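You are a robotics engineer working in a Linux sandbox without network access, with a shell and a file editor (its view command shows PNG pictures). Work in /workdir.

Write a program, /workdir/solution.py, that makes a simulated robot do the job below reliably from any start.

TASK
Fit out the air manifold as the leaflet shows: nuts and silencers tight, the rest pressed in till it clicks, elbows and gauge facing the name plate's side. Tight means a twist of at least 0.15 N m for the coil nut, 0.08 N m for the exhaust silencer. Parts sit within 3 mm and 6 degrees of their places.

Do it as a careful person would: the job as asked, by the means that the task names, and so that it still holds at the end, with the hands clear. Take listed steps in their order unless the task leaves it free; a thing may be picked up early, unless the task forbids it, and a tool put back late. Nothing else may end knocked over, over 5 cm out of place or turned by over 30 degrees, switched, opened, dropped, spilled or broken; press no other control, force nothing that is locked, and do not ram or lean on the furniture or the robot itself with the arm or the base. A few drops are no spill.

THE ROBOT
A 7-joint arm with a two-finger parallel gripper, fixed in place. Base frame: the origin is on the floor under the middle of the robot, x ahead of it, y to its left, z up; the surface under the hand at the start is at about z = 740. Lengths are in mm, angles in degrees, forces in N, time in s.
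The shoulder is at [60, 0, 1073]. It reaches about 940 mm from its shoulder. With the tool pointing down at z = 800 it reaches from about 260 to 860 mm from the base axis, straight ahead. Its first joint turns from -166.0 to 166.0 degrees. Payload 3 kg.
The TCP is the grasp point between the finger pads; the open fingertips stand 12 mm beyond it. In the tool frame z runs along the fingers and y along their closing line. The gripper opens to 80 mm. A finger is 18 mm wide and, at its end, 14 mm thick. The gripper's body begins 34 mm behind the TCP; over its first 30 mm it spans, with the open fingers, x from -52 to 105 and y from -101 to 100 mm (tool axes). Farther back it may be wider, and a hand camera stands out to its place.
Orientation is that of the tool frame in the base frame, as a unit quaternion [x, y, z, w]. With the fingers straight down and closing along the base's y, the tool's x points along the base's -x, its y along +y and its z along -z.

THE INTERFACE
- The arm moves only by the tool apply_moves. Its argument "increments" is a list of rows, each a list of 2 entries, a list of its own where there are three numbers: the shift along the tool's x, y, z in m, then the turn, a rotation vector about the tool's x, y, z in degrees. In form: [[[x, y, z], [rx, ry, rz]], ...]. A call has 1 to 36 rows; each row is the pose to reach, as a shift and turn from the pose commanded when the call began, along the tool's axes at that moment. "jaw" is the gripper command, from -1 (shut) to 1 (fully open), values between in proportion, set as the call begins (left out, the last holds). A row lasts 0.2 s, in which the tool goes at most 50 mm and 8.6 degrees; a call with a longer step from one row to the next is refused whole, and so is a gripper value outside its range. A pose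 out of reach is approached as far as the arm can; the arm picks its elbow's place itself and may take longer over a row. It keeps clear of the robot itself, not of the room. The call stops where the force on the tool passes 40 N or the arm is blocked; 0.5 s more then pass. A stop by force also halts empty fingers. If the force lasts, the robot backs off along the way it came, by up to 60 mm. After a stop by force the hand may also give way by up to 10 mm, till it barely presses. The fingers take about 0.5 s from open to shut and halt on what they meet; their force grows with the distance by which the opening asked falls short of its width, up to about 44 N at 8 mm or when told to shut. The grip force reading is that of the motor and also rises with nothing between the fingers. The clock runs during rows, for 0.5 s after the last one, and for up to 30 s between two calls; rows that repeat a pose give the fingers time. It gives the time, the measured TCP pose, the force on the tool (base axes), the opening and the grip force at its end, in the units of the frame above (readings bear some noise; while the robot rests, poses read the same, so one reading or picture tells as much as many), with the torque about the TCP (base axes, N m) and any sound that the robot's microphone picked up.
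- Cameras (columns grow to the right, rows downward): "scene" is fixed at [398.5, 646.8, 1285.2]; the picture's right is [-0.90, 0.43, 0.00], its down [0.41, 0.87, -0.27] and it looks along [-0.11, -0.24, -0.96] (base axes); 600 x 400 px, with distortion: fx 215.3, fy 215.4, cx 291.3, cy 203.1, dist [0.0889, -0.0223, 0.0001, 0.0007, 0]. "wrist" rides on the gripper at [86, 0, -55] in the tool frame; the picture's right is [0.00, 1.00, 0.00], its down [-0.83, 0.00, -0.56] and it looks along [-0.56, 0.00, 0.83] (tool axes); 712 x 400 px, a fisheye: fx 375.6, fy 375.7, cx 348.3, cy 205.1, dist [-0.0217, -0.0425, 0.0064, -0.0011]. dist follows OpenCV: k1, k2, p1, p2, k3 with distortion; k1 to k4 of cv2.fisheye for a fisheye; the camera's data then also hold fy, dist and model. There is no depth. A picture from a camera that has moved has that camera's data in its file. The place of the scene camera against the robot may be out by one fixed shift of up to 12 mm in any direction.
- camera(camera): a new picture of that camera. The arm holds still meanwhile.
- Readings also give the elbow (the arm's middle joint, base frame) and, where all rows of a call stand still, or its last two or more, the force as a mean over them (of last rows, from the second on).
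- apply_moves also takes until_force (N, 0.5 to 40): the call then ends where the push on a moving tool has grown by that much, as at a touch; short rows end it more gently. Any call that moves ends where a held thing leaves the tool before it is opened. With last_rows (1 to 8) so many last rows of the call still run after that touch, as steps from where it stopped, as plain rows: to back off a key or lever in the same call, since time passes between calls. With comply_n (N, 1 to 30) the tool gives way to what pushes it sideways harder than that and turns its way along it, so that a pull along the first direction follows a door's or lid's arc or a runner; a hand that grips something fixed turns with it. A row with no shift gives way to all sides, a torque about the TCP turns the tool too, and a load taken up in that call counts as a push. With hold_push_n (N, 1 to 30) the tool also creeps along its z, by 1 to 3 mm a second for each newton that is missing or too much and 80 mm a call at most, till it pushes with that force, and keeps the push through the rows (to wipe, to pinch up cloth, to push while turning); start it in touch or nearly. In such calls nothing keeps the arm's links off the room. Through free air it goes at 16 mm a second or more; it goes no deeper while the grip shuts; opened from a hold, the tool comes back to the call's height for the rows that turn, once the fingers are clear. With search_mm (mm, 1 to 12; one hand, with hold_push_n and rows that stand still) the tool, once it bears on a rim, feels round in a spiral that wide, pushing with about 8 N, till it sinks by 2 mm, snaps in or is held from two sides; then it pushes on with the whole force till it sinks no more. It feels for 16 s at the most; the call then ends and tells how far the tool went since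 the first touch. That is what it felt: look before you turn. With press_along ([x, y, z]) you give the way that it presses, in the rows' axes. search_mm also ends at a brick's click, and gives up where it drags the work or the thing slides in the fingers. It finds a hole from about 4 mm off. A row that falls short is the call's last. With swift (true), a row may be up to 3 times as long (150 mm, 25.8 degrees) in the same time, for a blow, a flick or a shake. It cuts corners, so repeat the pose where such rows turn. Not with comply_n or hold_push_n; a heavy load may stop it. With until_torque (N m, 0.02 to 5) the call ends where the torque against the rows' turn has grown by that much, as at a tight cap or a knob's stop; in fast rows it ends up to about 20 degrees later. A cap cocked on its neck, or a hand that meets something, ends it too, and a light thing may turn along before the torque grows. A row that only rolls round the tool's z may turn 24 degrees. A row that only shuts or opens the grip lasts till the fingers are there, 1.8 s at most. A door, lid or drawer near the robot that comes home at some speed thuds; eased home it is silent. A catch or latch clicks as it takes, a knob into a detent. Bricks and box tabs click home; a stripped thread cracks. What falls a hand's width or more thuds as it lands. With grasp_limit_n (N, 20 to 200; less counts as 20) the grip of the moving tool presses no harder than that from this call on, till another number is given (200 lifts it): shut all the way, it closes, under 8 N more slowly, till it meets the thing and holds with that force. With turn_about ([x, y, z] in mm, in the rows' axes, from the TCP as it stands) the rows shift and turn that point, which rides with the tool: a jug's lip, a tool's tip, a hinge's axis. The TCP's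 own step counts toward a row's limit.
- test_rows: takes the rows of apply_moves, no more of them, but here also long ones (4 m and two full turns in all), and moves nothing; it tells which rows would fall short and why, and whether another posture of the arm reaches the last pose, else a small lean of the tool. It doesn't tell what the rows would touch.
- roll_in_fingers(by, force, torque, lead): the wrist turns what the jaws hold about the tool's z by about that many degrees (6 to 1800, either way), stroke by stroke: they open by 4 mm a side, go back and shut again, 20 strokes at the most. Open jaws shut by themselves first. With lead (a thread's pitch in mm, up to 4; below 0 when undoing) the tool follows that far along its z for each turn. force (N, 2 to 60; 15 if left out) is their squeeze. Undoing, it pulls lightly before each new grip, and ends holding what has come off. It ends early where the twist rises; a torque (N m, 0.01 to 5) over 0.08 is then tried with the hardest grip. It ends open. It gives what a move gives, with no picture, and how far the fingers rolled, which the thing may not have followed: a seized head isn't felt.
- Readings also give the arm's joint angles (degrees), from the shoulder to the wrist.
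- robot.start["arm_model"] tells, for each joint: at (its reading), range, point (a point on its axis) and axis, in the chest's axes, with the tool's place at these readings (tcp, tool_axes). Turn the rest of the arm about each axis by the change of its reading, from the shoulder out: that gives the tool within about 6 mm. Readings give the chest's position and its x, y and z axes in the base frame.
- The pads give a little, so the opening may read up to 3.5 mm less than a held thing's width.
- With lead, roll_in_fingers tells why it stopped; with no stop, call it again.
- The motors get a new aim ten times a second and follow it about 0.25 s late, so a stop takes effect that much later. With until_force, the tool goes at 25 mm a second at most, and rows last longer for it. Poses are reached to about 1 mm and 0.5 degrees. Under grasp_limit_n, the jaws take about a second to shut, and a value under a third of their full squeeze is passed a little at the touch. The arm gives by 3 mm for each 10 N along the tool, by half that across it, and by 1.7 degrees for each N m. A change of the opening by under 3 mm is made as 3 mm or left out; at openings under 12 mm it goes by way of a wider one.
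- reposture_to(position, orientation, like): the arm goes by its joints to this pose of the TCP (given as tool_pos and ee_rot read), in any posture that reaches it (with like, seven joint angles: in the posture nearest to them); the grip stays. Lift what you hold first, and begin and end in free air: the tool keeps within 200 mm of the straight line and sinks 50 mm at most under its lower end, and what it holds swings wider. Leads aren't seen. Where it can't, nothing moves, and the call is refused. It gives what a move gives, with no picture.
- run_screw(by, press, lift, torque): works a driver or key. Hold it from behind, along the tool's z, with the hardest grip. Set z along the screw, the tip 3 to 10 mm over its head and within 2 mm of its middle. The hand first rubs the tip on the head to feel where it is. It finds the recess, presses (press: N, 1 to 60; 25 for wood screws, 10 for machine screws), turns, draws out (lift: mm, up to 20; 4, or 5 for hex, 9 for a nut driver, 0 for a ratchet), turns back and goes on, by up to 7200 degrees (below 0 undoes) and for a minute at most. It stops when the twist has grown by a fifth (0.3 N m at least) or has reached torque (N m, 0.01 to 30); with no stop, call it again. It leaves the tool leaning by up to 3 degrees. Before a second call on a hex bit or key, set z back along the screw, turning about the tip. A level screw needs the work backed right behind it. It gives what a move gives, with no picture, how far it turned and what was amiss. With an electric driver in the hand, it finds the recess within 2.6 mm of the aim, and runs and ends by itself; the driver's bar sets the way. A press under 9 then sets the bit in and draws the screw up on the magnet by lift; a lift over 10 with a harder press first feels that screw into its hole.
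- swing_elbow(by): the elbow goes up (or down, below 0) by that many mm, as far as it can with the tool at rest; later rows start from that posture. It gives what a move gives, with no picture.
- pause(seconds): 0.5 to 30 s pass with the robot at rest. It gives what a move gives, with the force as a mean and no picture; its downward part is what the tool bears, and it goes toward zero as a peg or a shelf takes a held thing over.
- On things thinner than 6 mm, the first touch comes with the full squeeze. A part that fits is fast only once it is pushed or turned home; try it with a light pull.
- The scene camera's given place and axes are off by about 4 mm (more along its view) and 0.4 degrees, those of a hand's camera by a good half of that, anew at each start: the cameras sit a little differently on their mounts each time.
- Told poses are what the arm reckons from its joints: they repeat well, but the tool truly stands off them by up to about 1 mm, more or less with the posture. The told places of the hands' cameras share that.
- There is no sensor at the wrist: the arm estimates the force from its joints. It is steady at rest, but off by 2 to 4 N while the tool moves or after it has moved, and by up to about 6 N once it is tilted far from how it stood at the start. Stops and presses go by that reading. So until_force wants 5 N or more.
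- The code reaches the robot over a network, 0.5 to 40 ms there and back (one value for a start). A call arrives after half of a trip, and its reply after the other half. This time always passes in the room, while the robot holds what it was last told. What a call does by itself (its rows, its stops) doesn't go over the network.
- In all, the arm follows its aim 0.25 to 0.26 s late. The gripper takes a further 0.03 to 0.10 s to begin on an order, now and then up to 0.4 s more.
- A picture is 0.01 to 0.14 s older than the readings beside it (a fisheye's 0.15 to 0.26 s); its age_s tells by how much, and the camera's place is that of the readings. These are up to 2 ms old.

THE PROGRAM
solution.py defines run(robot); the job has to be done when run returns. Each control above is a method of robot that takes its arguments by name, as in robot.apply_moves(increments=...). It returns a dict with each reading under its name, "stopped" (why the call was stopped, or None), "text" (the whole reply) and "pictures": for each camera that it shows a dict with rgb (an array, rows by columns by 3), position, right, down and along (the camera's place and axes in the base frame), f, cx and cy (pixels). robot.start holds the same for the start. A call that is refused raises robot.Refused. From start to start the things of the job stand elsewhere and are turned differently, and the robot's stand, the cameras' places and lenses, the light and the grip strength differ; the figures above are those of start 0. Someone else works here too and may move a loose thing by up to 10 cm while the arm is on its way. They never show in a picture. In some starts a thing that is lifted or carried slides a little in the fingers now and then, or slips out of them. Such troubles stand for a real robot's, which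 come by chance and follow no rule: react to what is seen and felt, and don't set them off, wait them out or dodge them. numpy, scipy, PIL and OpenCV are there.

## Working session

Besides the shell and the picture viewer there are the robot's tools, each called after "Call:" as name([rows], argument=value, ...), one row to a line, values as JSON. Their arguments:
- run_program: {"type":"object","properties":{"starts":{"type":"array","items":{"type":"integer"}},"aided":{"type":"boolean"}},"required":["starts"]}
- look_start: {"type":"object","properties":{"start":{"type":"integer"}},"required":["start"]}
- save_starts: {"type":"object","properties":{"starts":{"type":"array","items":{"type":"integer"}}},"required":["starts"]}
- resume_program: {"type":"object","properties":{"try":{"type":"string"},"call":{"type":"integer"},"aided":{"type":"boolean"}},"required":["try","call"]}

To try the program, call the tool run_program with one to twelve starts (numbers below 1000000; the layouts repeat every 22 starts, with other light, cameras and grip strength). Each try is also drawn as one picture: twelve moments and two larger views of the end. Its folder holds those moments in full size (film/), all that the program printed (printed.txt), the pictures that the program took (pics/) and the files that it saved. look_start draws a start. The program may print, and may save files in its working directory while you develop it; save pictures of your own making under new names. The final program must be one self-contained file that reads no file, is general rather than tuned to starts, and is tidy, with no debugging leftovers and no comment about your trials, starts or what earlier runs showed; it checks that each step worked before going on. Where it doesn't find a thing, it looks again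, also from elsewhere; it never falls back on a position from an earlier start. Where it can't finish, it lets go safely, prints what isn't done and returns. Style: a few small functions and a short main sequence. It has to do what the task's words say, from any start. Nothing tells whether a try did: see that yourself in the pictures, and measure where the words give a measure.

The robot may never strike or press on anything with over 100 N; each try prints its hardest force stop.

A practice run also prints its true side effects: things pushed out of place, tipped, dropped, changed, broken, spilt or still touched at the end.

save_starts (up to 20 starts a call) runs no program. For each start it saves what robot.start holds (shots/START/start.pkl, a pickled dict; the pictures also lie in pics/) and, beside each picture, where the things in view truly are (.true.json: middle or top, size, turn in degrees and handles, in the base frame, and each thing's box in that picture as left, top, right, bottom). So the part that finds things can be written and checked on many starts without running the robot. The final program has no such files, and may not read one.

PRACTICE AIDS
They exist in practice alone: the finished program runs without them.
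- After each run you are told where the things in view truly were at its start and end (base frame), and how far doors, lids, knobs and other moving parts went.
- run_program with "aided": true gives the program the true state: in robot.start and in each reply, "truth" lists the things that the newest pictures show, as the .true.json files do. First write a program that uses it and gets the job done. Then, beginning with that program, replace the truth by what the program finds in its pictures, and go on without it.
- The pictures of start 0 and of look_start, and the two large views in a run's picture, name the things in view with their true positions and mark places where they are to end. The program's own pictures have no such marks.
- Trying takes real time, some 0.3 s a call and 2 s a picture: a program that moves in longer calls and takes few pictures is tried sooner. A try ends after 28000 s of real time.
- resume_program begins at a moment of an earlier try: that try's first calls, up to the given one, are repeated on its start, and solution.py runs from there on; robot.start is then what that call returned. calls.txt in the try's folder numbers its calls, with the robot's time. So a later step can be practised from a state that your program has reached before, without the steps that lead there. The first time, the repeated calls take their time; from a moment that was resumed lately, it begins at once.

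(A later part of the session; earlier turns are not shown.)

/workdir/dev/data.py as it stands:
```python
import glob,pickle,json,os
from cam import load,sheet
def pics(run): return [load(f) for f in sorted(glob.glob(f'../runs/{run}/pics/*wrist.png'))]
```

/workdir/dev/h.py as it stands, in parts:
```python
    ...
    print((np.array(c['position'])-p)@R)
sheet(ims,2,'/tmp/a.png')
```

```bash
cd /workdir/dev; cat src/h_bench.py src/g_plan.py
```

```text
# ---------------------------------------------------------------- knowing the bench

SLABS = {"block": ((268, 84), 34), "rack": ((220, 130), 20), "plug rack": ((190, 50), 16)}
ROUGHLY = (5, 5, 0.01, 0.01, 0.01, 3)  # how far off a pose may be that was found by colour
USUAL_TINT = (0.22, 0.055)


def sweep(arm, offset):
    """Pictures of the whole table from high up, along two arcs."""
    pictures = []
    arm.move(raised(arm.aim, max(980 - arm.aim[2, 3], 0)))
    for radius, lean, azimuths in ((400, -20, range(107, -54, -32)), (560, 0, range(-48, 109, 26))):
        for azimuth in np.add(azimuths, offset):
            tool = hand_pose(carry(pose(SHOULDER) @ turn(Z, azimuth), (radius, 0, 30)), azimuth, lean)
            arm.swing(posture(tool @ pose(-MOUNT[:3, 3])))
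            pictures.append(arm.picture())
    return pictures


def table_tint(views):
    """The table's tint in this light: the most common one near the usual, at the range where the table lies."""
    ring = np.array([carry(turn(Z, azimuth), (x, 0, TABLE_TOP))
                     for azimuth in range(-50, 111) for x in range(380, 640, 8)])
    seen = [sample(view.rgb, view.project(ring)[None])[0][view.shows(view.project(ring))] for view in views]
    return table_shade(np.vstack(seen), USUAL_TINT, (0.12, 0.1, 0.08, 0.06, 0.05, 0.04, 0.04, 0.04))[:2]


def find_table(views):
    """The table, with its y pointing away from the robot, and the room that the leaflet takes on it."""
    table, sheet = (Thing(name, SCENERY[name], np.eye(4)) for name in ("table", "leaflet"))
    table.pose = find_slab(views, table, (1200, 700), TABLE_TOP, [])
    table.pose = table.pose @ turn(Z, 180 * (table.pose[:2, 1] @ table.pose[:2, 3] < 0))
    table.pose, _ = fit(views, table, [], (20, 20, 0.01, 0.01, 0.01, 2), (12, 8, 5, 3))
    sheet.pose = find_leaflet(views, table)
    sheet.pose, agreement = fit(views, sheet, [], (10, 10, 0.01, 0.01, 0.01, 3), (8, 5, 3))
    if agreement < 0.1:
        raise Trouble("the leaflet was not found")
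    return {"table": table, "leaflet": replace(sheet, solids=SCENERY["leaflet's room"])}


def find_fixture(views, name, scenery):
    """The rough pose of the block or a rack, by its colour."""
    slab, (size, height) = Thing(name, SCENERY[name], np.eye(4)), SLABS[name]
    others = [thing for thing in scenery.values() if thing.name not in (name, "table")]
    return find_slab(views, slab, size, TABLE_TOP + height, others, scenery["table"])


def fit_fixture(view, slab, rough, others):
    """The exact pose of the block or a rack; it keeps its way round unless its holes tell otherwise."""
    same = 180 * (rough[:, 0] @ slab.pose[:, 0] < 0)
    kept, turned = (fit([view], slab.at(rough @ turn(Z, yaw)), others, ROUGHLY, (16, 10, 5, 3, 2))
                    for yaw in (same, same + 180))
    T, agreement = turned if turned[1] > kept[1] + 0.04 else kept
    if agreement < 0.3:
        raise Trouble(f"the {slab.name} was not found")
    return T


class Bench:
    """What is known of the things on the table, and the ways to look at them and to move among them."""

    def __init__(self, arm):
        self.arm, self.fix, self.tint = arm, np.eye(4), None
        self.scenery, self.fitted, self.loose = {}, [], []
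        self.spots = self.doubt = None  # places on the table, and how badly each needs a look
        self.chance = np.random.default_rng(0)

    def things(self, but=None):
        """All that is known, leaving out one thing and what stands in its holes."""
        known = [*self.scenery.values(), *self.fitted, *self.loose]
        return [thing for thing in known if not but or but not in (thing, thing.host)]

    def room(self, but=None):
        return Room(self.things(but) + [Thing("room", SURROUNDINGS, self.scenery["table"].pose)])

    def travel(self, joints, opening=None):
        """Lifts the hand clear, sets the jaws, swings it over and lowers it into a posture."""
        arm, room, wary = self.arm, self.room(), False
        if joints is None:
            raise Trouble("a place is out of reach")
        for _ in range(8):
            way = room.way(arm.joints, joints, opening or arm.gap, arm.held and arm.held.corners(), wary)
            if way[0] is not arm.joints:
                self.go_straight(raised(arm.aim, links(way[0])[1][2, 3] - arm.aim[2, 3]), step=20)
                continue
            if opening and abs(opening - arm.gap) > 3:
                arm.grip(opening)
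            if all(arm.swing(q) for q in way[1:]):
                return self.go_straight(links(joints)[1], step=10, until_force=10)
            wary = True
        raise Trouble("the arm could not be swung over")

    def go_straight(self, goal, **options):
        if norm(twist_between(self.arm.aim, goal)) > 1 and not self.arm.move(goal, **options):
            raise Trouble("the hand met something")

    def look(self):
        return View(self.arm.picture(), self.arm.gap, self.fix, self.tint)

    def look_down_at(self, place, distance=200, azimuth=None, slant=4):
        """A picture of a place from above, if wished with the camera looking towards an azimuth and at a slant."""
        room, options = self.room(), []
        for az, lean, far in product(range(0, 360, 20), (-34, -20, -5, 10), (0, 50, 100)):
            q = posture(hand_pose(place, az, lean) @ pose(-MOUNT[:3, 3] - (distance + far) * MOUNT[:3, 2]))
            wish = 0 if azimuth is None else (wrapped(az - azimuth) / 30) ** 2
            if q is not None:
                options.append((strain(q) + wish + ((lean + 34 - slant) / 25) ** 2 + far / 25, q))
        for _, q in sorted(options, key=first):
            if room.is_open(q, 80, margin=22):
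                self.travel(q, 80)
                return self.look()
        raise Trouble("a place can't be looked at")

    def survey(self, offset):
        """Finds the scenery and the parts."""
        pictures = sweep(self.arm, offset)
        self.tint = table_tint([View(picture, self.arm.gap, self.fix, USUAL_TINT) for picture in pictures])
        views = [View(picture, self.arm.gap, self.fix, self.tint) for picture in pictures]
        self.scenery = find_table(views)
        for name in SLABS:
            self.scenery[name] = Thing(name, SCENERY[name], find_fixture(views, name, self.scenery))
        close = self.calibrate(views)
        self.scenery.update(find_table(views))
        views = [self.locate("rack"), self.locate("plug rack")] + close + views
        spots = carry(self.scenery["table"].pose, list(product(range(-560, 561, 35), range(-315, 316, 35), [10])))
        free = self.room().distances(np.pad(spots + 40 * Z, ((0, 0), (0, 1)))).min(0) > 0
        self.spots = spots[free & (norm(spots - SHOULDER, axis=1) < 1020)]
        self.doubt = np.ones(len(self.spots))
        for view in views:
            self.take_stock(view)
        self.search(12)

    def calibrate(self, views):
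        """Looks at the block from all sides, and fits both its pose and the camera's seat; gives the new views."""
        block, fits = self.scenery["block"], []
        close = [self.look_down_at(carry(block.pose, (x, 0, 0)), 170, heading(block.pose[:, 0]) + yaw)
                 for x, yaw in ((-60, 0), (0, 90), (60, 180), (0, 270))]
        rough, others = find_fixture(close, "block", self.scenery), self.things(block)
        for yaw, *guess in product((0, 180), *[(-5, 0, 5)] * 3):
            T, agreement = fit(close, block.at(rough @ turn(Z, yaw)), others, ROUGHLY, (40, 28, 20, 14, 10, 5, 3, 2),
                               fix=pose(guess))
            fits.append((agreement, block.at(T), inv(close[0].told) @ close[0].camera))
        agreement, best, fix = max(fits, key=first)
        if agreement < 0.4:
            raise Trouble("the block was not found")
        block.pose, _ = fit(close + views, best, others, (3, 3, 0.3, 0.02, 0.02, 1), (12, 6, 3, 2, 2), fix=fix)
        self.fix = inv(close[0].told) @ close[0].camera
        return close

    def locate(self, name):
        """Fits the pose of a rack or the block in a picture from above, which it gives."""
        slab = self.scenery[name]
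        view = self.look_down_at(slab.pose[:3, 3], 230)
        rough = find_fixture([view], name, self.scenery)
        self.shift_fixture(slab, fit_fixture(view, slab.joined(self.riders(slab)), rough, self.things(slab)))
        slab.blur = 0
        return view

    def riders(self, slab):
        return [part for part in self.fitted + self.loose if part.host is slab]

    def shift_fixture(self, slab, T):
        for part in self.riders(slab):
            part.pose = T @ inv(slab.pose) @ part.pose
        slab.pose = T

    def suspect(self, place):
        """Notes that a part may lie unseen about a place."""
        self.doubt += 3 * np.exp(-(norm((self.spots - place)[:, :2], axis=1) / 130) ** 2)

    def take_stock(self, view, target=None):
        """Brings the loose parts up to date with a picture: drops those that are gone, adds new and clearer ones."""
        for part in list(self.loose):
            gain, share = presence(view, part, self.things(part))
            blur = blur_of(view, part, share)
            if part is target or share > 0.6 and (blur < 0.8 * part.blur or blur < 450 and gain < 0.4):
                self.loose.remove(part)
                floor = part.centre()
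                floor[2] = max(floor[2] - trace(floor, self.scenery.values(), -Z)[0], TABLE_TOP)
                self.loose += filter(None, [make_out(view, floor, self.things(), part)])
                if part not in self.loose:
                    self.suspect(floor)
        self.loose += find_parts(view, self.things())
        ranges = norm(self.spots - view.eye, axis=1)
        seen = view.shows(view.project(self.spots))
        seen &= view.trace(self.things(), (self.spots - view.eye) / ranges[:, None])[0] > ranges - 45
        self.doubt[seen] = np.minimum(self.doubt, (ranges / 550) ** 2)[seen]

    def missing(self):
        return COUNTS - Counter(part.name for part in self.fitted + self.loose)

    def search(self, looks):
        """Looks where a look is most needed, till all the parts are known."""
        for _ in range(looks):
            if not self.missing():
                return
            nearness = np.exp(-(norm(self.spots[:, None] - self.spots, axis=2) / 70) ** 2)
            k = np.argmax(nearness @ self.doubt ** 2)
            self.doubt = self.doubt * (1 - 0.8 * nearness[k]) + 0.02
            self.take_stock(self.look_down_at(self.spots[k], 230, self.chance.uniform(0, 360)))


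# ---------------------------------------------------------------- planning

# Where a part may be pinched: the middle of the pads, the closing line, the width there, and a cost.
PINCHES = {
    "silencer": [((0, 0, 23), Y, 15, 0)],
    "coil": [((0, 0, 22), X, 28, 0), ((0, 0, 29), Y, 30, 2)],
    "nut": [((0, 0, 11), Y, 22.6, 0)],
    "plug": [((0, 0, 18), X, 26, 0), ((0, 2.5, 15), Y, 31, 5), ((0, 0, 9), Z, 34, 5)],
    "elbow": [((0, -3, 17), X, 14, 0), ((0, -8, 16), Y, 30, 5)],
    "cap": [((0, 0, 12), Y, 14, 0), ((0, 0, 16), Y, 14, 2)],
    "gauge": [((0, 0, 36), Y, 20, 0), ((0, 0, 33), X, 40.5, 5)],
}
# How far above the table a fingertip may end and still hold a lying part.
BITES = {"silencer": 6.5, "coil": 20, "nut": 7.5, "plug": 21, "elbow": 5.5, "cap": 5.5, "gauge": 15}
ROUND = ("silencer", "nut", "cap")
RACKS = {"silencer": ("rack", THREAD_HOLES), "plug": ("plug rack", PEG_HOLES), "elbow": ("rack", STEM_HOLES),
         "cap": ("rack", STEM_HOLES), "gauge": ("rack", STEM_HOLES)}
ROUTES = (("block",), ("rack", "block"), ("table", "block"), ("table", "rack", "block"))
ASIDE = ("aside",)
PLAY, RELEASE = 10, 5  # by how much the jaws are wider than a part as they come to it, and as they leave it
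TWISTS = {"silencer": 0.12, "nut": 0.22}  # in N m, half as much again as is asked for
STROKE = 80


@dataclass
class Move:
    """One pick and place: a part goes from `source` to a `place` on a host; `grasp` is the tool in its frame."""
    cost: float
    part: Thing
    source: np.ndarray
    grasp: np.ndarray
    width: float
    host: Thing
    place: np.ndarray

    @property
    def goal(self):
        return self.host.pose @ self.place

    def placed(self):
        return replace(self.part, pose=self.goal, blur=0, doubts=0, host=self.host)


def alike(kind, T):
    """The poses of a part that can't be told from T."""
    return [T @ turn(Z, yaw) for yaw in range(0, 360, 10)] if kind in ROUND and abs(T[2, 2]) > 0.9 else [T]


def free_spots(room, table, near):
    """A few open places on the table within easy reach."""
    spots = carry(table.pose, [(x, y, 0) for x in range(-500, 501, 20) for y in range(-270, 271, 20)])
    openness = np.minimum(room.distances(np.pad(spots, ((0, 0), (0, 1)))).min(0), 100)
    strays = np.maximum(abs(norm((spots - SHOULDER)[:, :2], axis=1) - 560) - 100, 0)
    chosen = []
    for k in np.argsort(0.08 * norm(spots - near, axis=1) + 0.4 * strays - openness):
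        if len(chosen) < 4 and openness[k] > 42 and all(norm(spots[k] - other) > 70 for other in chosen):
            chosen.append(spots[k])
    return chosen


def lowest_tip(tool, y):
    return carry(tool, [(-9, y, 12), (9, y, 12)])[:, 2].min()


def square_grips(part, leans):
    """Tool poses that pinch a part as listed, each with its cost, the part's pose that it counts on, and the width."""
    floor = part.corners()[:, 2].min()
    for source, (centre, axis, width, cost) in product(alike(part.name, part.pose), PINCHES[part.name]):
        closing = source[:3, :3] @ axis
        for side, lean in product((90, -90), leans) if abs(closing[2]) < 0.2 else ():
            tool = hand_pose(carry(source, centre), heading(closing) + side, lean) @ shift(z=-3)
            yield raised(tool, max(0, floor + 2 - lowest_tip(tool, 0))), cost + (lean / 60) ** 2, source, width


def skewed_grips(part):
    """Like square_grips, but from any side, tipped, or by an end; a part turns in such a grip, so it is only moved."""
    points = carry(part.pose, np.vstack([s.edges[:, 0] for s in part.solids]))
    middle, floor = points.mean(0), points[:, 2].min()
    skews = [*product((0, 6, -6, 12, -12, 20, -20), [0]), *product((0, 8, -8), (0.4, -0.4, 0.75, -0.75))]
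    for (tip, end), lean, azimuth, bite in product(skews, (0, -10, 10, -20, 20, -30, 30, -40, -50),
                                                   range(0, 360, 10), (0.45, 1)):
        along, across, _ = ((points - middle) @ turn(Z, azimuth)[:3, :3]).T
        reach = end * (along * np.sign(end)).max()
        swath = across[abs(along - reach) < (11 if end else 14)]
        width = np.ptp(swath) + abs(tip) / 4
        centre = carry(turn(Z, azimuth), (reach, swath.min() + np.ptp(swath) / 2, 0))
        tool = hand_pose(middle + centre, azimuth, lean) @ turn(X, tip) @ shift(z=-3)
        upper = max(lowest_tip(tool, width / 2), lowest_tip(tool, -width / 2))
        if width + PLAY < 80:
            cost = width / 10 + abs(tip) / 3 + 12 * abs(end) + 4 * bite + (lean / 60) ** 2
            yield raised(tool, floor + bite * BITES[part.name] - upper), cost, part.pose, width


def ways_aside(part):
    """How a part may be put aside: cost, side down, height. One that rests oddly is tipped, so that it falls over."""
    down = -part.pose[2, :3]
    if any(angle_between(down, np.array(rest)) < 10 for rest in RESTS[part.name][0]):
        return [(0, down, 0)]
    return [(10, down, 0)] + [(0, -(turn(X, 60) @ turn(Z, yaw) @ part.pose)[2, :3], 6) for yaw in range(0, 360, 60)]


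class Planner:
    """Finds how to get one part to its seat: straight, by standing it up in a rack, or by laying it elsewhere first."""

    def __init__(self, part, seat, room, scenery, whim):
        self.kind, self.room, self.whim = part.name, room, whim
        rack, holes = RACKS.get(self.kind, ("rack", ()))
        holes = [T for T in (scenery[rack].pose @ shift(*at) for at in holes)
                 if room.distances(np.array([[*T[:3, 3] + 20 * Z, 0]])).min() > 12]
        spots = free_spots(room, scenery["table"], part.centre())
        usual, rare = RESTS[self.kind]
        rests = usual + (rare[:2] if self.kind in ("coil", "gauge") else [])
        self.hosts = {**scenery, "rack": scenery[rack], "aside": scenery["table"]}
        self.goals = {
            "block": [(0, T) for T in alike(self.kind, seat)],
            "rack": [(0, T @ turn(Z, yaw)) for T in holes for yaw in range(0, 360, 15)],
            "table": [(drop / 2, raised(resting(self.kind, rest, yaw, spot).pose, drop))
                      for spot, rest, yaw, drop in product(spots, rests, range(0, 360, 30), (0, 12))],
            "aside": [(cost, raised(resting(self.kind, down, yaw, spot).pose, drop))
                      for spot, (cost, down, drop), yaw in product(spots, ways_aside(part), range(0, 360, 30))],
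        }

    def grasps(self, part, stage):
        """The ways to grip a part for a stage: cost, the part's pose, grasp, width, and the goals that it serves."""
        upright = stage == "block" and self.kind != "coil"
        steepness = 0.995 if upright else 0.85 if stage == "block" else 0.33
        grips = skewed_grips(part) if stage == "aside" else square_grips(part, (0,) if upright else range(-60, 31, 5))
        ups = np.reshape([goal[2, :3] for _, goal in self.goals[stage]], (-1, 3))
        for tool, cost, source, width in grips:
            grasp = inv(source) @ tool
            serves = (ups @ grasp[:3, 2] < -steepness) & (abs(ups @ grasp[:3, 1]) < 0.4)
            if serves.any() and np.isfinite(self.room.cost(tool, width + PLAY)):
                yield cost + self.room.cost(tool, width + PLAY), source, grasp, width, serves

    def placing(self, tool, width, stage):
        """The cost of setting the part down from a tool pose, and of turning it there if it is screwed."""
        if stage == "block" and self.kind in TWISTS:
            return max(self.room.cost(tool @ turn(Z, angle), width + PLAY) for angle in range(-20, STROKE + 21, 20))
        return self.room.cost(tool, width + RELEASE)

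    def moves(self, part, stage):
        """The best move to each goal of a stage, the cheapest first."""
        grasps, moves, host = {}, [], self.hosts[stage]
        for grasp in sorted(islice(self.grasps(part, stage), 400), key=first):
            grasps.setdefault((grasp[2].round(1) + 0.0).tobytes(), grasp)
        for k, (extra, goal) in enumerate(self.goals[stage]):
            options = (Move(cost + extra + self.placing(goal @ grasp, width, stage) + self.whim(),
                            part, source, grasp, width, host, inv(host.pose) @ goal)
                       for cost, source, grasp, width, serves in grasps.values() if serves[k])
            moves += sorted(islice((move for move in options if np.isfinite(move.cost)), 4), key=cost_of)[:1]
        return sorted(moves, key=cost_of)

    def first_move(self, part, route):
        """The move that begins a route, if all of the route can be done."""
        return next((move for move in self.moves(part, route[0])[:60]
                     if len(route) == 1 or self.first_move(part.at(move.goal), route[1:])), None)
```

```bash
cd /workdir/dev; cat src/d_parts.py src/c_view.py
```

```text
# ---------------------------------------------------------------- finding the parts

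SHARP = 260  # from within this distance a part is made out well enough to plan on


def resting(kind, down, yaw, place):
    """A part that rests with a side down and its middle over a place."""
    axis = np.cross(down, -Z)
    tipped = turn(unit(axis) if norm(axis) > 1e-6 else X, angle_between(np.array(down), -Z))
    part = Thing(kind, SHAPES[kind], turn(Z, yaw) @ tipped)
    return part.at(pose(place - np.r_[part.centre()[:2], part.corners()[:, 2].min()]) @ part.pose)


def blobs(view, others):
    """Patches of the parts' colours that nothing known explains: the area, and the place on the floor beneath."""
    pixels = view.pixels(2)
    rays, alike = view.rays(pixels), view.likeness(pixels)
    depth, colour = view.trace([thing for thing in others if thing.name in SCENERY], rays)
    bare = np.isinf(view.trace([thing for thing in others if thing.name in SHAPES], rays)[0])
    depth, rim = np.minimum(depth, 2000), np.ones((5, 5))
    usable = cv2.erode(np.uint8(view.shows(pixels) & bare & (colour < len(COLOURS)) & (depth < 520)), rim) > 0
    expected = np.max([alike[k] * cv2.dilate(np.uint8(colour == k), rim) for k in range(len(COLOURS))], 0)
    for name in ("black", "white", "grey", "brass", "bronze", "red"):
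        _, labels = cv2.connectedComponents(np.uint8(usable & (alike[NAMES.index(name)] - expected > 0.3)))
        areas = np.bincount(labels.ravel(), (depth.ravel() * 2 / view.focal[0]) ** 2)
        for k in np.flatnonzero(areas[1:] > 90) + 1:
            blob = labels == k
            floor, ray = view.eye[2] + np.median(depth[blob] * rays[blob, 2]), rays[blob].mean(0)
            if ray[2] < -0.35:
                yield areas[k], np.r_[(view.eye + ray * (floor + 12 - view.eye[2]) / ray[2])[:2], floor]


def guesses(patch, place, wanted):
    """The likeliest parts and ways of resting near a place, by their colours alone, each with a weight."""
    found = []
    for kind, (usual, rare) in RESTS.items():
        odds = 1.0 if kind in wanted else 0.7
        for weight, rest in [(odds, rest) for rest in usual] + [(0.9 * odds, rest) for rest in rare]:
            scores = np.array([patch.match(resting(kind, rest, yaw, place), 16)[0] for yaw in range(0, 360, 30)])
            peaks = np.flatnonzero((scores >= np.roll(scores, 1)) & (scores >= np.roll(scores, -1)))
            found += [(scores[k] * weight, weight, kind, rest, 30 * k) for k in peaks[np.argsort(-scores[peaks])][:4]]
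    for _, weight, kind, rest, yaw in sorted(found, key=first, reverse=True)[:14]:
        finer = (patch.match(resting(kind, rest, yaw + by, place), 16) for by in range(-18, 19, 6))
        yield weight, max(finer, key=first)[1]


def wrong_face(view, gauge):
    """Whether a gauge turns its other face to the camera: the dial bears print, the back may shine but is blank."""
    towards, steps = unit(carry(inv(gauge.pose), view.eye) - 33 * Z)[1], np.arange(-11, 12.0)
    face = np.stack(np.broadcast_arrays(steps, 10 * np.sign(towards), 33 + steps[:, None]), -1)
    pixels = view.project(carry(gauge.pose, face))
    grey = sample(view.rgb, pixels).mean(-1)
    printed = np.median(abs(grey - cv2.GaussianBlur(grey, (0, 0), 2.5))) > 2.2
    return view.shows(pixels).all() and abs(towards) > 0.4 and printed == (towards > 0)


def blur_of(view, part, share):
    return max(norm(part.centre() - view.eye), 200) / max(share, 0.01) ** 2


def make_out(view, place, others, known=None):
    """The part near a place that colours and edges bear out best, if any; a part known to be there counts for more."""
    patch, verdicts = Patch(view, place + 12 * Z, 50, others), []
    trusted = known and np.isfinite(known.blur)
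    favoured = [(1 + 50 / max(known.blur, 200) + known.doubts ** 2 / 8, known)] if trusted else []
    wanted = COUNTS - Counter(thing.name for thing in others if thing.host and thing.host.name == "block")
    for weight, part in [*favoured, *guesses(patch, place, wanted)]:
        spread = (1, 1, 2, 2, 2, 6) if part.host else (2, 2, 0.01, 0.01, 0.01, 6)
        T, agreement = fit([view], part, others, spread, (6, 4, 2, 2))
        gain, share, area = patch.presence(part.at(T))
        edges = len(outline(view, part.at(T), others)[0]) * (agreement - 0.3)
        if part.name == "gauge" and wrong_face(view, part.at(T)):
            weight /= 2
        borne_out = share > 0.5 and (gain + agreement > 0.45 if part is known else gain > 0.35)
        verdicts.append((weight * (gain * area + 8 * edges), part, T, share, borne_out))
    _, part, T, share, borne_out = max(verdicts, key=first)
    if not borne_out:
        return None
    part.doubts = known.doubts + (part is not known) * (known.blur < SHARP) if known else 0
    part.pose, part.blur = T, min(part.blur if part is known else np.inf, blur_of(view, part, share))
    return part


def find_parts(view, others):
    """The parts that a picture shows beside the things already known."""
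    parts = []
    for _, place in sorted(blobs(view, others), key=first, reverse=True):
        if np.isinf(view.trace(parts, unit(place + 12 * Z - view.eye))[0]):
            parts += filter(None, [make_out(view, place, others + parts)])
    return parts


# ---------------------------------------------------------------- pictures

MOUNT = pose((86.66, -0.2, -55.4), np.array([[0, 1, 0], [-0.82688, 0, -0.56238], [-0.56238, 0, 0.82688]]).T)
FINGER = [Solid("hidden", [(x, y, z) for x in (-10, 10) for y, z in
                         ((-0.4, 12.6), (15, 12.6), (-0.4, -6.6), (10, -34), (27, -34), (27, -21))], step=50)]

# Mean and spread of warmth, greenness and log brightness against the table's, and how greenness follows warmth.
COLOURS = {
    "table": ((0.00, 0.000, -0.10), (0.028, 0.011, 0.33), 0.06),
    "white": ((-0.16, -0.030, 0.22), (0.035, 0.012, 0.22), 0.12),
    "grey": ((-0.23, -0.043, -0.28), (0.045, 0.015, 0.22), 0.11),
    "black": ((-0.20, -0.050, -1.40), (0.090, 0.030, 0.33), 0.18),
    "gloss": ((-0.21, -0.047, -0.95), (0.080, 0.025, 0.60), 0.15),
    "wood": ((0.56, 0.057, -0.45), (0.090, 0.014, 0.28), 0.26),
    "bronze": ((0.70, 0.040, -0.58), (0.090, 0.015, 0.25), 0.20),
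    "brass": ((0.75, 0.193, -0.65), (0.170, 0.022, 0.38), 0.31),
    "red": ((1.13, -0.600, -0.60), (0.280, 0.060, 0.35), -0.42),
    "blue": ((-1.20, -0.010, -0.55), (0.250, 0.055, 0.35), -0.05),
}
NAMES = list(COLOURS) + ["hidden", "room"]


def shades(rgb):
    log = np.log(rgb.astype(np.float32) + 6)
    return np.stack([log[..., 0] - log[..., 2], log[..., 1] - (log[..., 0] + log[..., 2]) / 2,
                     np.log(rgb.mean(-1, dtype=np.float32) + 6)], -1)


def table_shade(rgb, tint, widths=(0.04, 0.04)):
    """The most common shade near a tint."""
    seen = shades(rgb).reshape(-1, 3)
    for width in widths:
        weight = np.exp(-0.5 * (((seen[:, :2] - tint) * (1, 2.5) / width) ** 2).sum(1)) * (seen[:, 2] > 3.8) + 1e-9
        shade = weight @ seen / weight.sum()
        tint = shade[:2]
    return shade


def sample(image, pixels):
    return cv2.remap(image, pixels.astype(np.float32), None, cv2.INTER_LINEAR, borderMode=cv2.BORDER_REPLICATE)


def trace(origin, things, rays):
    """How far each ray runs among these things, and the colour that it meets."""
    flat = rays.reshape(-1, 3)
    depth, colour = np.full(len(flat), np.inf), np.full(len(flat), NAMES.index("room"))
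    for thing in things:
        eye = carry(inv(thing.pose), origin)
        for solid in thing.solids:
            towards = solid.centre - eye
            least = towards @ towards - solid.radius ** 2
            near = np.flatnonzero(flat @ (thing.pose[:3, :3] @ towards) > (np.sqrt(least) if least > 0 else -np.inf))
            if len(near):
                hit = solid.depth(eye, flat[near] @ thing.pose[:3, :3])
                nearer = hit < depth[near]
                depth[near[nearer]], colour[near[nearer]] = hit[nearer], NAMES.index(solid.colour)
    return depth.reshape(rays.shape[:-1]), colour.reshape(rays.shape[:-1])


class View:
    """One picture of the hand's camera; `fix` is how the camera truly sits on its mount."""

    def __init__(self, picture, gap, fix, tint):
        axes = np.array([picture["right"], picture["down"], picture["along"]], float).T
        self.told = pose(picture["position"], Rotation.from_matrix(axes).as_matrix())
        self.tool = self.told @ inv(MOUNT)
        self.camera = self.told @ fix
        self.focal = np.array([picture["f"], picture["fy"]])
        self.centre = np.array([picture["cx"], picture["cy"]])
        self.dist = np.r_[picture["dist"][::-1], 1.0]
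        self.rgb = cv2.GaussianBlur(picture["rgb"], (0, 0), 0.6)
        self.size = np.array(self.rgb.shape[1::-1])
        self.shade = table_shade(self.rgb[::4, ::4], tint)
        self.fingers = [Thing("finger", FINGER, self.tool @ turn(Z, side) @ shift(y=gap / 2)) for side in (0, 180)]

    @property
    def eye(self):
        return self.camera[:3, 3]

    def project(self, points):
        q = (points - self.eye) @ self.camera[:3, :3]
        r = np.maximum(np.hypot(q[..., 0], q[..., 1]), 1e-9)
        theta = np.minimum(np.arctan2(r, q[..., 2]), 1.4)
        return self.centre + self.focal * q[..., :2] * (theta * np.polyval(self.dist, theta ** 2) / r)[..., None]

    def rays(self, pixels):
        xy = (np.asarray(pixels, float) - self.centre) / self.focal
        theta = r = norm(xy, axis=-1, keepdims=True)
        for _ in range(8):
            theta = np.minimum(r / np.polyval(self.dist, theta ** 2), 1.4)
        return np.concatenate([unit(xy) * np.sin(theta), np.cos(theta)], -1) @ self.camera[:3, :3].T

    def pixels(self, step=1):
        return np.stack(np.meshgrid(*(np.arange(0, n, step) for n in self.size)), -1)

    def shows(self, pixels):
        framed = ((pixels > 2) & (pixels < self.size - 3)).all(-1)
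        return framed & (norm(pixels - self.centre, axis=-1) < 0.46 * self.size[0])

    def likeness(self, pixels):
        """How much each of these pixels is like each colour, from 0 to 1."""
        rgb = sample(self.rgb, pixels)
        seen = shades(rgb) - self.shade.astype(np.float32)
        alike = np.zeros((len(NAMES),) + pixels.shape[:-1], np.float32)
        for k, (mean, spread, slope) in enumerate(COLOURS.values()):
            off = seen - np.float32(mean)
            off[..., 1] -= slope * off[..., 0]
            alike[k] = np.exp(-((off / np.float32(spread)) ** 2).sum(-1) / 10)
        glare = (rgb[..., 0] > 215) & (seen[..., 2] > 0.35)
        for name in ("brass", "white"):
            alike[NAMES.index(name)] = np.maximum(alike[NAMES.index(name)], 0.7 * glare)
        return alike

    def trace(self, things, rays):
        return trace(self.eye, things + self.fingers, rays)


# ---------------------------------------------------------------- finding by colour

class Patch:
    """A straightened square of a picture about a point, with what each colour would explain better than `others`."""

    def __init__(self, view, centre, half, others):
        self.eye, self.half, self.range = view.eye, half, norm(centre - view.eye)
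        ahead = unit(centre - view.eye)
        right = unit(np.cross(view.camera[:3, 1], ahead))
        self.axes = np.array([right, np.cross(ahead, right), ahead])
        steps = np.arange(-half, half + 1.0)
        self.rays = unit(np.stack(np.broadcast_arrays(steps, steps[:, None], self.range), -1) @ self.axes)
        pixels = view.project(view.eye + self.rays)
        self.depth, colour = view.trace(others, self.rays)
        alike = view.likeness(pixels)
        alike[NAMES.index("room")] = 0.6
        self.open = view.shows(pixels) & (colour != NAMES.index("hidden")) & (self.depth > self.range - 20)
        self.gain = (alike - np.take_along_axis(alike, colour[None], 0)) * self.open

    def flat(self, points):
        q = (points - self.eye) @ self.axes.T
        return q[:, :2] * self.range / q[:, 2:] + self.half

    def match(self, thing, reach):
        """Slides a thing by up to `reach` to where it fits best; gives the score and the thing there."""
        size = 2 * (self.half - reach) + 1
        labels = np.full((size, size), 255, np.uint8)
        for solid in sorted(thing.solids, key=lambda s: -norm(carry(thing.pose, s.centre) - self.eye)):
            hull = cv2.convexHull(np.int32((self.flat(carry(thing.pose, solid.corners)) - reach) * 16))
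            cv2.fillConvexPoly(labels, hull, NAMES.index(solid.colour), shift=4)
        scores = sum(cv2.matchTemplate(self.gain[k], np.float32(labels == k), cv2.TM_CCORR)
                     for k in {NAMES.index(solid.colour) for solid in thing.solids})
        _, score, _, (u, v) = cv2.minMaxLoc(scores)
        centre = thing.centre()
        ray = np.r_[self.flat(centre[None])[0] + (u, v) - reach - self.half, self.range] @ self.axes
        moved = self.eye + ray * (centre - self.eye)[2] / ray[2]
        return score, thing.at(pose(moved - centre) @ thing.pose)

    def presence(self, thing):
        """How much better a thing explains the pixels that it covers, what share of it shows, and how large an area."""
        depth, colour = trace(self.eye, [thing], self.rays)
        covered = colour < len(COLOURS)
        shown = self.open & covered & (depth < self.depth)
        gain, area = np.take_along_axis(self.gain, colour[None], 0)[0], shown.sum()
        return gain[shown].sum() / max(area, 1), area / max(covered.sum(), area + 15), area


def presence(view, thing, others):
    """How much better a picture is explained with a thing than without it, and what share of the thing shows."""
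    if not view.shows(view.project(thing.centre())):
        return 0.0, 0.0
    return Patch(view, thing.centre(), 38, others).presence(thing)[:2]


def find_slab(views, thing, size, height, others, table=None):
    """Lays the pictures out flat at a height, and gives the pose of the best rectangle of the thing's colour."""
    cell, half = (4, 190) if table else (8, 180)
    steps = cell * np.arange(-half, half + 1.0)
    frame = pose(np.r_[(table.pose if table else shift(400))[:2, 3], height])
    grid = carry(frame, np.stack(np.broadcast_arrays(steps, steps[:, None], 0), -1))
    total, weight = np.zeros(grid.shape[:2]), np.zeros(grid.shape[:2])
    for view in views:
        pixels, offset = view.project(grid), grid - view.eye
        seen = view.shows(pixels)
        seen[seen] = view.trace(others, unit(offset[seen]))[0] > norm(offset[seen], axis=1)
        total += seen * (np.minimum(4 * view.likeness(pixels)[NAMES.index(thing.solids[0].colour)], 2) - 1)
        weight += seen
    votes = total / np.maximum(weight, 1)
    if table:
        votes[(abs(carry(inv(table.pose), grid)[..., :2]) > table.solids[0].corners[:, :2].max(0)).any(-1)] = -1
    inner = np.round(np.divide(size, cell)).astype(int) // 2 * 2 + 1
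    best = -np.inf, None
    for yaw in range(180):
        turned = cv2.warpAffine(votes, cv2.getRotationMatrix2D((half, half), yaw, 1), votes.shape)
        sums = [cv2.boxFilter(turned, -1, tuple((inner + rim).tolist()), normalize=False) for rim in (0, 6)]
        _, score, _, (u, v) = cv2.minMaxLoc(2 * sums[0] - sums[1])
        if score > best[0]:
            best = score, frame @ turn(Z, yaw) @ shift(steps[u], steps[v])
    return best[1]


def find_leaflet(views, table):
    """The pose of the leaflet, from where its foot and its sides hide the table."""
    rim = np.array([(x, 0, 0, 0, -1, 0) for x in range(-200, 201, 40)]
                   + [(210 * side, y, 0, side, 0, 0) for side in (-1, 1) for y in range(20, 120, 20)])
    places = np.array([(x, y, 0) for x in range(-400, 401, 8) for y in range(0, 300, 6)])
    bare = [(view.likeness(view.pixels(2))[NAMES.index("table")] - 0.3)
            * np.isinf(view.trace([], view.rays(view.pixels(2)))[0]) for view in views]
    best = -np.inf, None
    for yaw in range(-12, 13, 3):
        score = np.zeros(len(places))
        for side in (-1, 1):
            border = carry(turn(Z, yaw) @ LEAFLET_SLOPE, rim[:, :3] + 7 * side * rim[:, 3:])
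            points = carry(table.pose, places[:, None] + border)
            for view, image in zip(views, bare):
                pixels = view.project(points)
                score += side * (sample(image, pixels / 2) * view.shows(pixels)).sum(1)
        if score.max() > best[0]:
            best = score.max(), table.pose @ pose(places[score.argmax()]) @ turn(Z, yaw)
    return best[1]


# ---------------------------------------------------------------- fitting by edges

def outline(view, thing, others):
    """Points and tangents of the edges of a thing that show in a picture."""
    point, tangent, n1, n2 = np.vstack([s.edges for s in thing.solids]).transpose(1, 0, 2)
    towards = carry(inv(thing.pose), view.eye) - point
    front1, front2 = (towards * n1).sum(1) > 0, (towards * n2).sum(1) > 0
    sharp = (front1 != front2) | (front1 & ((n1 * n2).sum(1) < 0.55))
    point, tangent = carry(thing.pose, point[sharp]), tangent[sharp] @ thing.pose[:3, :3].T
    depth, _ = view.trace(others + [thing], unit(point - view.eye))
    shown = (depth > norm(point - view.eye, axis=1) - 1.5) & view.shows(view.project(point))
    return point[shown], tangent[shown]


def find_edges(view, points, tangents, reach):
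    """Looks across each expected edge: its pixel, its normal, how far off it is seen, and how clearly."""
    pixels = view.project(points)
    normals = unit(view.project(points + 0.2 * tangents) - pixels) @ np.array([[0, 1], [-1, 0]])
    steps = np.arange(-reach - 1, reach + 1.01, 0.5)
    profile = sample(view.rgb.astype(np.float32), pixels[:, None] + steps[:, None] * normals[:, None])
    change = (profile[:, 2:] - profile[:, :-2]) / np.sqrt(profile.mean((1, 2), keepdims=True) + 10)
    grey = change.mean(2, keepdims=True)
    strength = np.sqrt(grey[..., 0] ** 2 + 4 * ((change - grey) ** 2).sum(2))
    peak = (strength[:, 1:-1] >= strength[:, 2:]) & (strength[:, 1:-1] > strength[:, :-2])
    merit = peak * np.sqrt(strength[:, 1:-1]) * np.exp(-0.5 * (steps[2:-2] / reach) ** 2)
    k, rows = merit.argmax(1) + 1, np.arange(len(points))
    before, best, after = strength[rows, k - 1], strength[rows, k], strength[rows, k + 1]
    offsets = steps[k + 1] + np.clip(0.25 * (after - before) / (2 * best - before - after + 1e-6), -0.5, 0.5)
    return pixels, normals, offsets, np.clip(best - 0.3, 0, 1) * (merit.max(1) > 0)


def fit(views, thing, others, spread, reaches=(5, 3, 2, 2), axes=np.eye(3), fix=None):
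    """Moves a thing till its edges lie on those seen; gives its pose and how well they then agree.

    `spread` is how far off its place and turn may be, along `axes`. With `fix`, the camera's seat is fitted too."""
    scale = np.r_[spread, () if fix is None else (3, 3, 3, 0.3, 0.3, 0.3)]

    def arrange(x):
        twist = x * scale
        for view in views if fix is not None else ():
            view.camera = view.told @ nudged(fix, twist[6:])
        return nudged(thing.pose, np.r_[axes @ twist[:3], axes @ twist[3:6]])

    x, agreement = np.zeros(len(scale)), 0.0
    for reach in np.round(np.multiply(reaches, max(1, 170 / norm(thing.centre() - views[0].eye)))):
        T = arrange(x)
        outlines = [(view, *outline(view, thing.at(T), others)) for view in views]
        seen = [(view, points, *find_edges(view, points, tangents, reach))
                for view, points, tangents in outlines if len(points)]
        if not seen:
            break
        columns = []
        for step in np.eye(len(x)) * 0.01:
            move = arrange(x + step) @ inv(T)
            columns.append(np.concatenate([((view.project(carry(move, points)) - pixels) * normals).sum(1) / 0.01
                                           for view, points, pixels, normals, *_ in seen]))
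        J, dx = np.array(columns).T, np.zeros(len(x))
        offsets, clarity = (np.concatenate([s[k] for s in seen]) for k in (4, 5))
        for _ in range(5):
            weight = clarity / (1 + ((offsets - J @ dx) / (reach / 3)) ** 2) ** 2
            dx = np.linalg.solve(J.T @ (J * weight[:, None]) + np.eye(len(x)), J.T @ (weight * offsets) - x)
        x, agreement = x + dx, weight.mean()
    return arrange(x), agreement
```

```bash
cd /workdir/dev; cat lib.py debug.py mk.sh res.sh; ls ../runs/044_start180/pics | tail -12; ls ../runs/044_start180/pics | wc -l; head -c 1500 ../runs/044_start176/calls.txt
```

```text
import sys,time,glob as _g
for f in sorted(_g.glob('/workdir/dev/src/*.py')): exec(compile(open(f).read(),f,'exec'))
from data import *
np.set_printoptions(precision=1,suppress=True,linewidth=200)
def overlay(v,things,others=(),k=1,gamma=.7,color=(0,255,0)):
    im=cv2.resize((255*(v.rgb/255)**gamma).astype(np.uint8),None,fx=k,fy=k,interpolation=cv2.INTER_CUBIC)
    for t in things:
        P,_=outline(v,t,[o for o in others if o is not t])
        for p in (v.project(P)+.5)*k-.5: cv2.circle(im,(int(round(p[0])),int(round(p[1]))),0,color,-1)
    return im
def crop(v,t,others=(),size=200,half=None):
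    P,_=outline(v,t,[o for o in others if o is not t]); px=v.project(P); cs=v.project(t.corners()); c=(cs.max(0)+cs.min(0))/2; h=half or (cs.max(0)-cs.min(0)).max()/2+10; s=size/2/h
    im=cv2.warpAffine((255*(v.rgb/255)**.65).astype(np.uint8),np.array([[s,0,size/2-s*c[0]],[0,s,size/2-s*c[1]]]),(size,size),flags=cv2.INTER_CUBIC)
    for p in (px-c)*s+size/2: cv2.circle(im,(int(round(p[0])),int(round(p[1]))),0,(0,255,0),-1)
    return im
def load_scene(run):
    tint,fix,poses=pickle.load(open(f'/tmp/scene_{run}.pkl','rb'))
    return [View(p,0,fix,tint) for p in pics(run)[1:]],[Thing(n,SCENERY[n],T) for n,T in poses.items()]
KIND={'solenoid coil':'coil','coil nut':'nut','coil plug':'plug','elbow fitting':'elbow','blanking cap':'cap'}
def truth(s):
    d={}
    for c in ('scene','wrist'):
        for t in json.load(open(f'../shots/{s%22}/pics/000_{c}.true.json'))['things']: d[tuple(t['centre'])]=t
    return list(d.values())
def rundir(r): return _g.glob(f'../runs/{r}*')[0] if '_' not in str(r) else f'../runs/{r}'
def things_of(rows): return [Thing(n,SHAPES.get(n) or SCENERY["leaflet's room" if n=='leaflet' else n],T,b,0,(n in SHAPES and b==0) or None) for n,T,b in rows]
def load_view(run,n,fix=None):
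    d=pickle.load(open(f'{rundir(run)}/v{n:04d}.pkl','rb')); st=d['state']
    p=dict(d['cam']); p['rgb']=cv2.imread(sorted(_g.glob(f'{rundir(run)}/pics/*_wrist.png'),key=lambda f:int(f.split('/')[-1].split('_')[0]))[-len(numbers(run)):][numbers(run).index(n)])[:,:,::-1].copy()
    if fix is not None: st['fix'],st['tint']=fix
    return View(p,st['gap'],st['fix'],st['tint']),d
def numbers(run,who=None):
    L=[l.split() for l in open(f'{rundir(run)}/log.txt') if l.startswith('## picture')]
    return [int(l[2]) for l in L if who is None or l[3] in who]
def label(im,text,at=(3,14)): cv2.putText(im,text,tuple(int(a) for a in at),0,.45,(255,0,255)); return im


# ======== development logging ========
import pickle as _pk, time as _time
np.set_printoptions(precision=1,suppress=True,linewidth=220)
_S={'n':0,'t':0,'bench':None,'calls':0}
_note=Arm.note
def _log_note(self,reply,aim=None):
    _S['t']=reply.get('t',0); _S['calls']+=1
    extra=[l for l in reply.get('text','').split('\n') if l.split(':')[0] not in ('t','tool_pos','ee_rot','force','ft_torque','finger_gap','finger_force','joint angles','elbow','chest position','chest axes','mean force')]
    if _S['calls']>1: _LOG.write('%d t%.1f %s %s F%s gap %.1f q7 %.0f %s\n'%(_S['calls']-1,_S['t'],_sys._getframe(1).f_code.co_name+'<'+_sys._getframe(2).f_code.co_name+'<'+_sys._getframe(3).f_code.co_name,reply['tool_pos'],reply['force'],reply['finger_gap'],reply['joint angles'][6],' | '.join(extra)[:300])); _LOG.flush()
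    return _note(self,reply,aim)
import sys as _sys
_LOG=open('log.txt','w')
Arm.note=_log_note
_print=print
def print(*a,**k):
    _print(*a,**k); _LOG.write('## '+' '.join(map(str,a))+'\n'); _LOG.flush()
def log(*a): _LOG.write('## '+' '.join(map(str,a))+'\n'); _LOG.flush()
def _dump(b):
    d=lambda ts:[(t.name,t.pose,t.blur) for t in ts]
    return dict(scenery=d(b.scenery.values()),fitted=d(b.fitted),loose=d(b.loose),held=d([b.arm.held] if b.arm.held else []),fix=b.fix,tint=b.tint,gap=b.arm.gap,tool=b.arm.tool,joints=b.arm.joints,spots=b.spots,doubt=b.doubt)
def _picture(self):
    self.note(self.robot.pause(seconds=0.5), self.aim)
    o=self.robot.camera(camera='wrist'); _S['calls']+=1; n=_S['calls']-1
    who=_sys._getframe(2).f_code.co_name
    _pk.dump(dict(who=who,truth=o.get('truth'),state=_dump(_S['bench']),cam={k:v for k,v in o['pictures']['wrist'].items() if k!='rgb'}),open('v%04d.pkl'%n,'wb'))
    log('picture',n,who)
    return o['pictures']['wrist']
Arm.picture=_picture
_init=Bench.__init__
def _binit(self,arm): _init(self,arm); _S['bench']=self
Bench.__init__=_binit
_survey=Bench.survey
def _bsurvey(self,*a):
    _survey(self,*a); print('survey',_S['t'],'cpu',round(_time.process_time()),'fix',twist_between(np.eye(4),self.fix),'parts',len(self.loose),{k:sum(p.name==k for p in self.loose) for k in COUNTS if sum(p.name==k for p in self.loose)!=COUNTS[k]})
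    _pk.dump(_dump(self),open('survey.pkl','wb'))
Bench.survey=_bsurvey
_take=take
def take(bench,move):
    T=move.source@move.grasp; G=move.goal@move.grasp; lean=lambda T:round(np.degrees(np.arcsin(-T[2,0])))
    log('MOVE',move.part.name,move.part.centre(),'->',move.host.name,move.goal[:3,3],'w',move.width,'lean',lean(T),lean(G),'cost %.1f'%move.cost,'cpu',round(_time.process_time()))
    return _take(bench,move)
_fit=fit
def fit(views,thing,others,*a,**k):
    r=_fit(views,thing,others,*a,**k); who=_sys._getframe(1).f_code.co_name
    if who in('sight','seat_part','calibrate','<genexpr>'):
        tw=twist_between(thing.pose,r[0]); R=views[0].tool[:3,:3]; log('  fit',who,thing.name,'tool axes',R.T@tw[:3],R.T@tw[3:],'agree %.2f'%r[1])
    return r


_presence=presence
def presence(view,thing,others):
    r=_presence(view,thing,others); who=_sys._getframe(1).f_code.co_name
    if who not in('take_stock',): log('  presence',who,thing.name,np.round(r,2).tolist())
    return r
_make_out=make_out
def make_out(view,place,others,known=None):
    before=known and known.pose; r=_make_out(view,place,others,known)
    if known and _sys._getframe(2).f_code.co_name!='survey' and (r is not known or _sys._getframe(2).f_code.co_name=='take'):
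        log('  make_out',known.name,place,'->',('same',twist_between(before,r.pose)) if r is known else r and (r.name,r.centre(),r.pose[2,:3]))
    elif r and not known and _S['bench'].spots is not None and _sys._getframe(3).f_code.co_name!='survey': log('  found',r.name,r.centre(),r.pose[2,:3])
    return r
_run=run
def run(robot):
    try: _run(robot)
    finally:
        _pk.dump(_dump(_S['bench']),open('final.pkl','wb')); print('end t',_S['t'],'cpu',round(_time.process_time()),'calls',_S['calls'])
class _Spy:
    def __init__(s,robot): s._r=robot
    def __getattr__(s,k): return getattr(s._r,k)
    def reposture_to(s,**k):
        q0=_S['bench'].arm.joints
        try: r=s._r.reposture_to(**k)
        except s._r.Refused as e:
            P=np.array([links(q)[1][:3,3] for q in np.linspace(q0,k['like'],21)])
            log('REFUSED',q0,'->',np.array(k['like']),P[0],P[-1],'dip %.0f'%(min(P[0,2],P[-1,2])-P[:,2].min()),'off %.0f'%norm(P-np.linspace(P[0],P[-1],21),axis=1).max(),str(e)[:400]); raise
        if abs(np.subtract(r["joint angles"],k["like"])).max()>8 and abs(k["like"][1])>4: log('POSTURE',q0,'->',np.array(k['like']),'got',np.array(r['joint angles']))
        return r
_ainit=Arm.__init__
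Arm.__init__=lambda self,robot:_ainit(self,_Spy(robot))
# sh mk.sh [extra.py ...]: development build; "sh mk.sh final" builds the clean one
if [ "$1" = final ]; then cat src/*.py > ../solution.py; else cat src/*.py debug.py "$@" > ../solution.py; fi
# sh res.sh RUN PICTURE : a build that carries on from that picture (resume at call PICTURE-1)
cat > /tmp/x_go.py <<F


def run(robot):
    bench=restore(robot,'$1',$2)
    try:
        for kind, seat in STEPS[len(bench.fitted):${3:-99}]:
            fit_part(bench, kind, seat)
        if len(bench.fitted)==len(STEPS): check_dial(bench)
        print("The manifold is fitted out.")
    except (Trouble, robot.Refused) as trouble:
        print(f"Stopped: {trouble}.")
    finally:
        _pk.dump(_dump(bench),open('final.pkl','wb')); print('end t',_S['t'],'cpu',round(_time.process_time()),'calls',_S['calls'])
    withdraw(bench)
F
sh mk.sh x_restore.py /tmp/x_go.py
979_wrist.json
979_wrist.png
983_wrist.json
983_wrist.png
987_wrist.json
987_wrist.png
990_wrist.json
990_wrist.png
993_wrist.json
993_wrist.png
998_wrist.json
998_wrist.png
286
1 0.7 s apply_moves
2 3.0 s reposture_to
3 4.0 s pause
4 4.0 s camera
5 5.8 s reposture_to
6 6.8 s pause
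7 6.8 s camera
8 8.9 s reposture_to
9 9.9 s pause
10 9.9 s camera
11 12.1 s reposture_to
12 13.1 s pause
13 13.1 s camera
14 14.9 s reposture_to
15 16.0 s pause
16 16.0 s camera
17 18.4 s reposture_to
18 19.4 s pause
19 19.4 s camera
20 21.3 s reposture_to
21 22.3 s pause
22 22.3 s camera
23 23.9 s reposture_to
24 24.9 s pause
25 24.9 s camera
26 26.4 s reposture_to
27 27.4 s pause
28 27.4 s camera
29 29.5 s reposture_to
30 30.6 s pause
31 30.6 s camera
32 32.7 s reposture_to
33 33.7 s pause
34 33.8 s camera
35 35.2 s reposture_to
36 36.2 s pause
37 36.2 s camera
38 37.8 s reposture_to
39 38.8 s pause
40 38.8 s camera
41 53.9 s reposture_to
42 56.2 s reposture_to
43 57.2 s pause
44 57.2 s camera
45 58.9 s apply_moves
46 62.4 s reposture_to
47 63.4 s pause
48 63.4 s camera
49 64.9 s apply_moves
50 68.5 s reposture_to
51 72.5 s reposture_to
52 74.6 s apply_moves
53 75.6 s pause
54 75.6 s camera
55 76.9 s apply_moves
56 78.8 s reposture_to
57 79.8 s pause
58 79.8 s camera
59 112.4 s reposture_to
60 113.4 s pause
61 113.4 s camera
62 117.1 s reposture_to
63 118.1 s pause
64 118.2 s camera
65 149.1 s apply_moves
66 151.3 s reposture_to
67 153.6 s reposture_to
68 156.1 s apply_moves
69 157.1 s pause
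70 157.1 s camera
71 160.2 s apply_moves
72 162.8 s apply_moves
73 163.7 s apply_moves
74 164.9 s apply_moves
75 167.4 s reposture_to
76 168.8 s apply_moves
77 170.6 s reposture_to
7
```

```bash
cd /workdir/dev; cat > t_sheet.py <<'E'
import sys,glob,cv2,numpy as np
run=sys.argv[1]; a,b=int(sys.argv[2]),int(sys.argv[3]); k=float(sys.argv[4]) if len(sys.argv)>4 else .6
fs=sorted(glob.glob(f'../runs/{run}/pics/*_wrist.png'),key=lambda f:int(f.split('/')[-1].split('_')[0]))
fs=fs[a:b or None]; ims=[]
for f in fs:
    im=cv2.resize(cv2.imread(f),None,fx=k,fy=k,interpolation=cv2.INTER_AREA); cv2.putText(im,f.split('/')[-1].split('_')[0],(3,14),0,.5,(255,0,255),2); ims.append(im)
n=int(1750/ims[0].shape[1])
while len(ims)%n: ims.append(ims[0]*0)
cv2.imwrite(sys.argv[5] if len(sys.argv)>5 else '/tmp/a.png',np.vstack([np.hstack(ims[i:i+n]) for i in range(0,len(ims),n)]))
E
python3 t_sheet.py 044_start180 -12 0; python3 t_sheet.py 044_start176 18 38 .5 /tmp/b.png; sed -n 65,190p ../runs/044_start176/calls.txt | tr '\n' ';'
```

```text
65 149.1 s apply_moves;66 151.3 s reposture_to;67 153.6 s reposture_to;68 156.1 s apply_moves;69 157.1 s pause;70 157.1 s camera;71 160.2 s apply_moves;72 162.8 s apply_moves;73 163.7 s apply_moves;74 164.9 s apply_moves;75 167.4 s reposture_to;76 168.8 s apply_moves;77 170.6 s reposture_to;78 171.6 s pause;79 171.6 s camera;80 179.6 s apply_moves;81 182.5 s reposture_to;82 185.4 s reposture_to;83 186.4 s pause;84 186.4 s camera;85 194.1 s apply_moves;86 196.4 s apply_moves;87 197.3 s apply_moves;88 200.1 s apply_moves;89 201.7 s apply_moves;90 204.6 s reposture_to;91 207.5 s reposture_to;92 208.5 s pause;93 208.6 s camera;94 213.0 s reposture_to;95 214.0 s pause;96 214.0 s camera;97 223.2 s reposture_to;98 225.1 s reposture_to;99 226.1 s pause;100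 226.1 s camera;101 228.4 s reposture_to;102 230.4 s reposture_to;103 231.5 s pause;104 231.5 s camera;105 237.3 s reposture_to;106 239.8 s reposture_to;107 240.8 s pause;108 240.8 s camera;109 243.4 s reposture_to;110 244.4 s pause;111 244.4 s camera;112 250.8 s reposture_to;113 251.8 s pause;114 251.8 s camera;115 253.5 s reposture_to;116 254.5 s pause;117 254.5 s camera;118 256.8 s reposture_to;119 259.3 s reposture_to;120 260.4 s pause;121 260.4 s camera;122 265.7 s reposture_to;123 268.7 s reposture_to;124 269.7 s pause;125 269.7 s camera;126 272.5 s reposture_to;127 273.5 s pause;128 273.6 s camera;129 277.7 s reposture_to;130 279.4 s reposture_to;131 280.4 s pause;132 280.4 s camera;133 302.9 s apply_moves;134 305.3 s reposture_to;135 306.3 s pause;136 306.3 s camera;137 308.8 s apply_moves;138 311.3 s apply_moves;139 312.7 s apply_moves;140 314.0 s apply_moves;141 317.2 s reposture_to;142 319.0 s apply_moves;143 320.7 s apply_moves;144 321.9 s apply_moves;145 323.4 s apply_moves;146 325.1 s apply_moves;147 327.8 s reposture_to;148 329.8 s reposture_to;149 330.8 s pause;150 330.9 s camera;151 335.3 s reposture_to;152 336.3 s pause;153 336.3 s camera;154 338.8 s reposture_to;155 339.8 s pause;156 339.8 s camera;157 341.8 s reposture_to;158 344.3 s reposture_to;159 345.3 s pause;160 345.3 s camera;161 348.7 s reposture_to;162 349.7 s pause;163 349.7 s camera;164 351.9 s reposture_to;165 353.8 s reposture_to;166 354.8 s pause;167 354.8 s camera;168 359.6 s reposture_to;169 362.4 s reposture_to;170 363.4 s pause;171 363.4 s camera;172 367.6 s apply_moves;173 369.4 s reposture_to;174 371.2 s reposture_to;175 373.7 s apply_moves;176 374.7 s pause;177 374.7 s camera;178 377.6 s apply_moves;179 379.9 s apply_moves;180 380.8 s apply_moves;181 383.0 s apply_moves;182 385.1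 s reposture_to;183 387.1 s reposture_to;184 391.2 s apply_moves;185 392.2 s pause;186 392.2 s camera;187 393.2 s apply_moves;188 394.5 s apply_moves;189 395.4 s apply_moves;190 396.9 s apply_moves;
```

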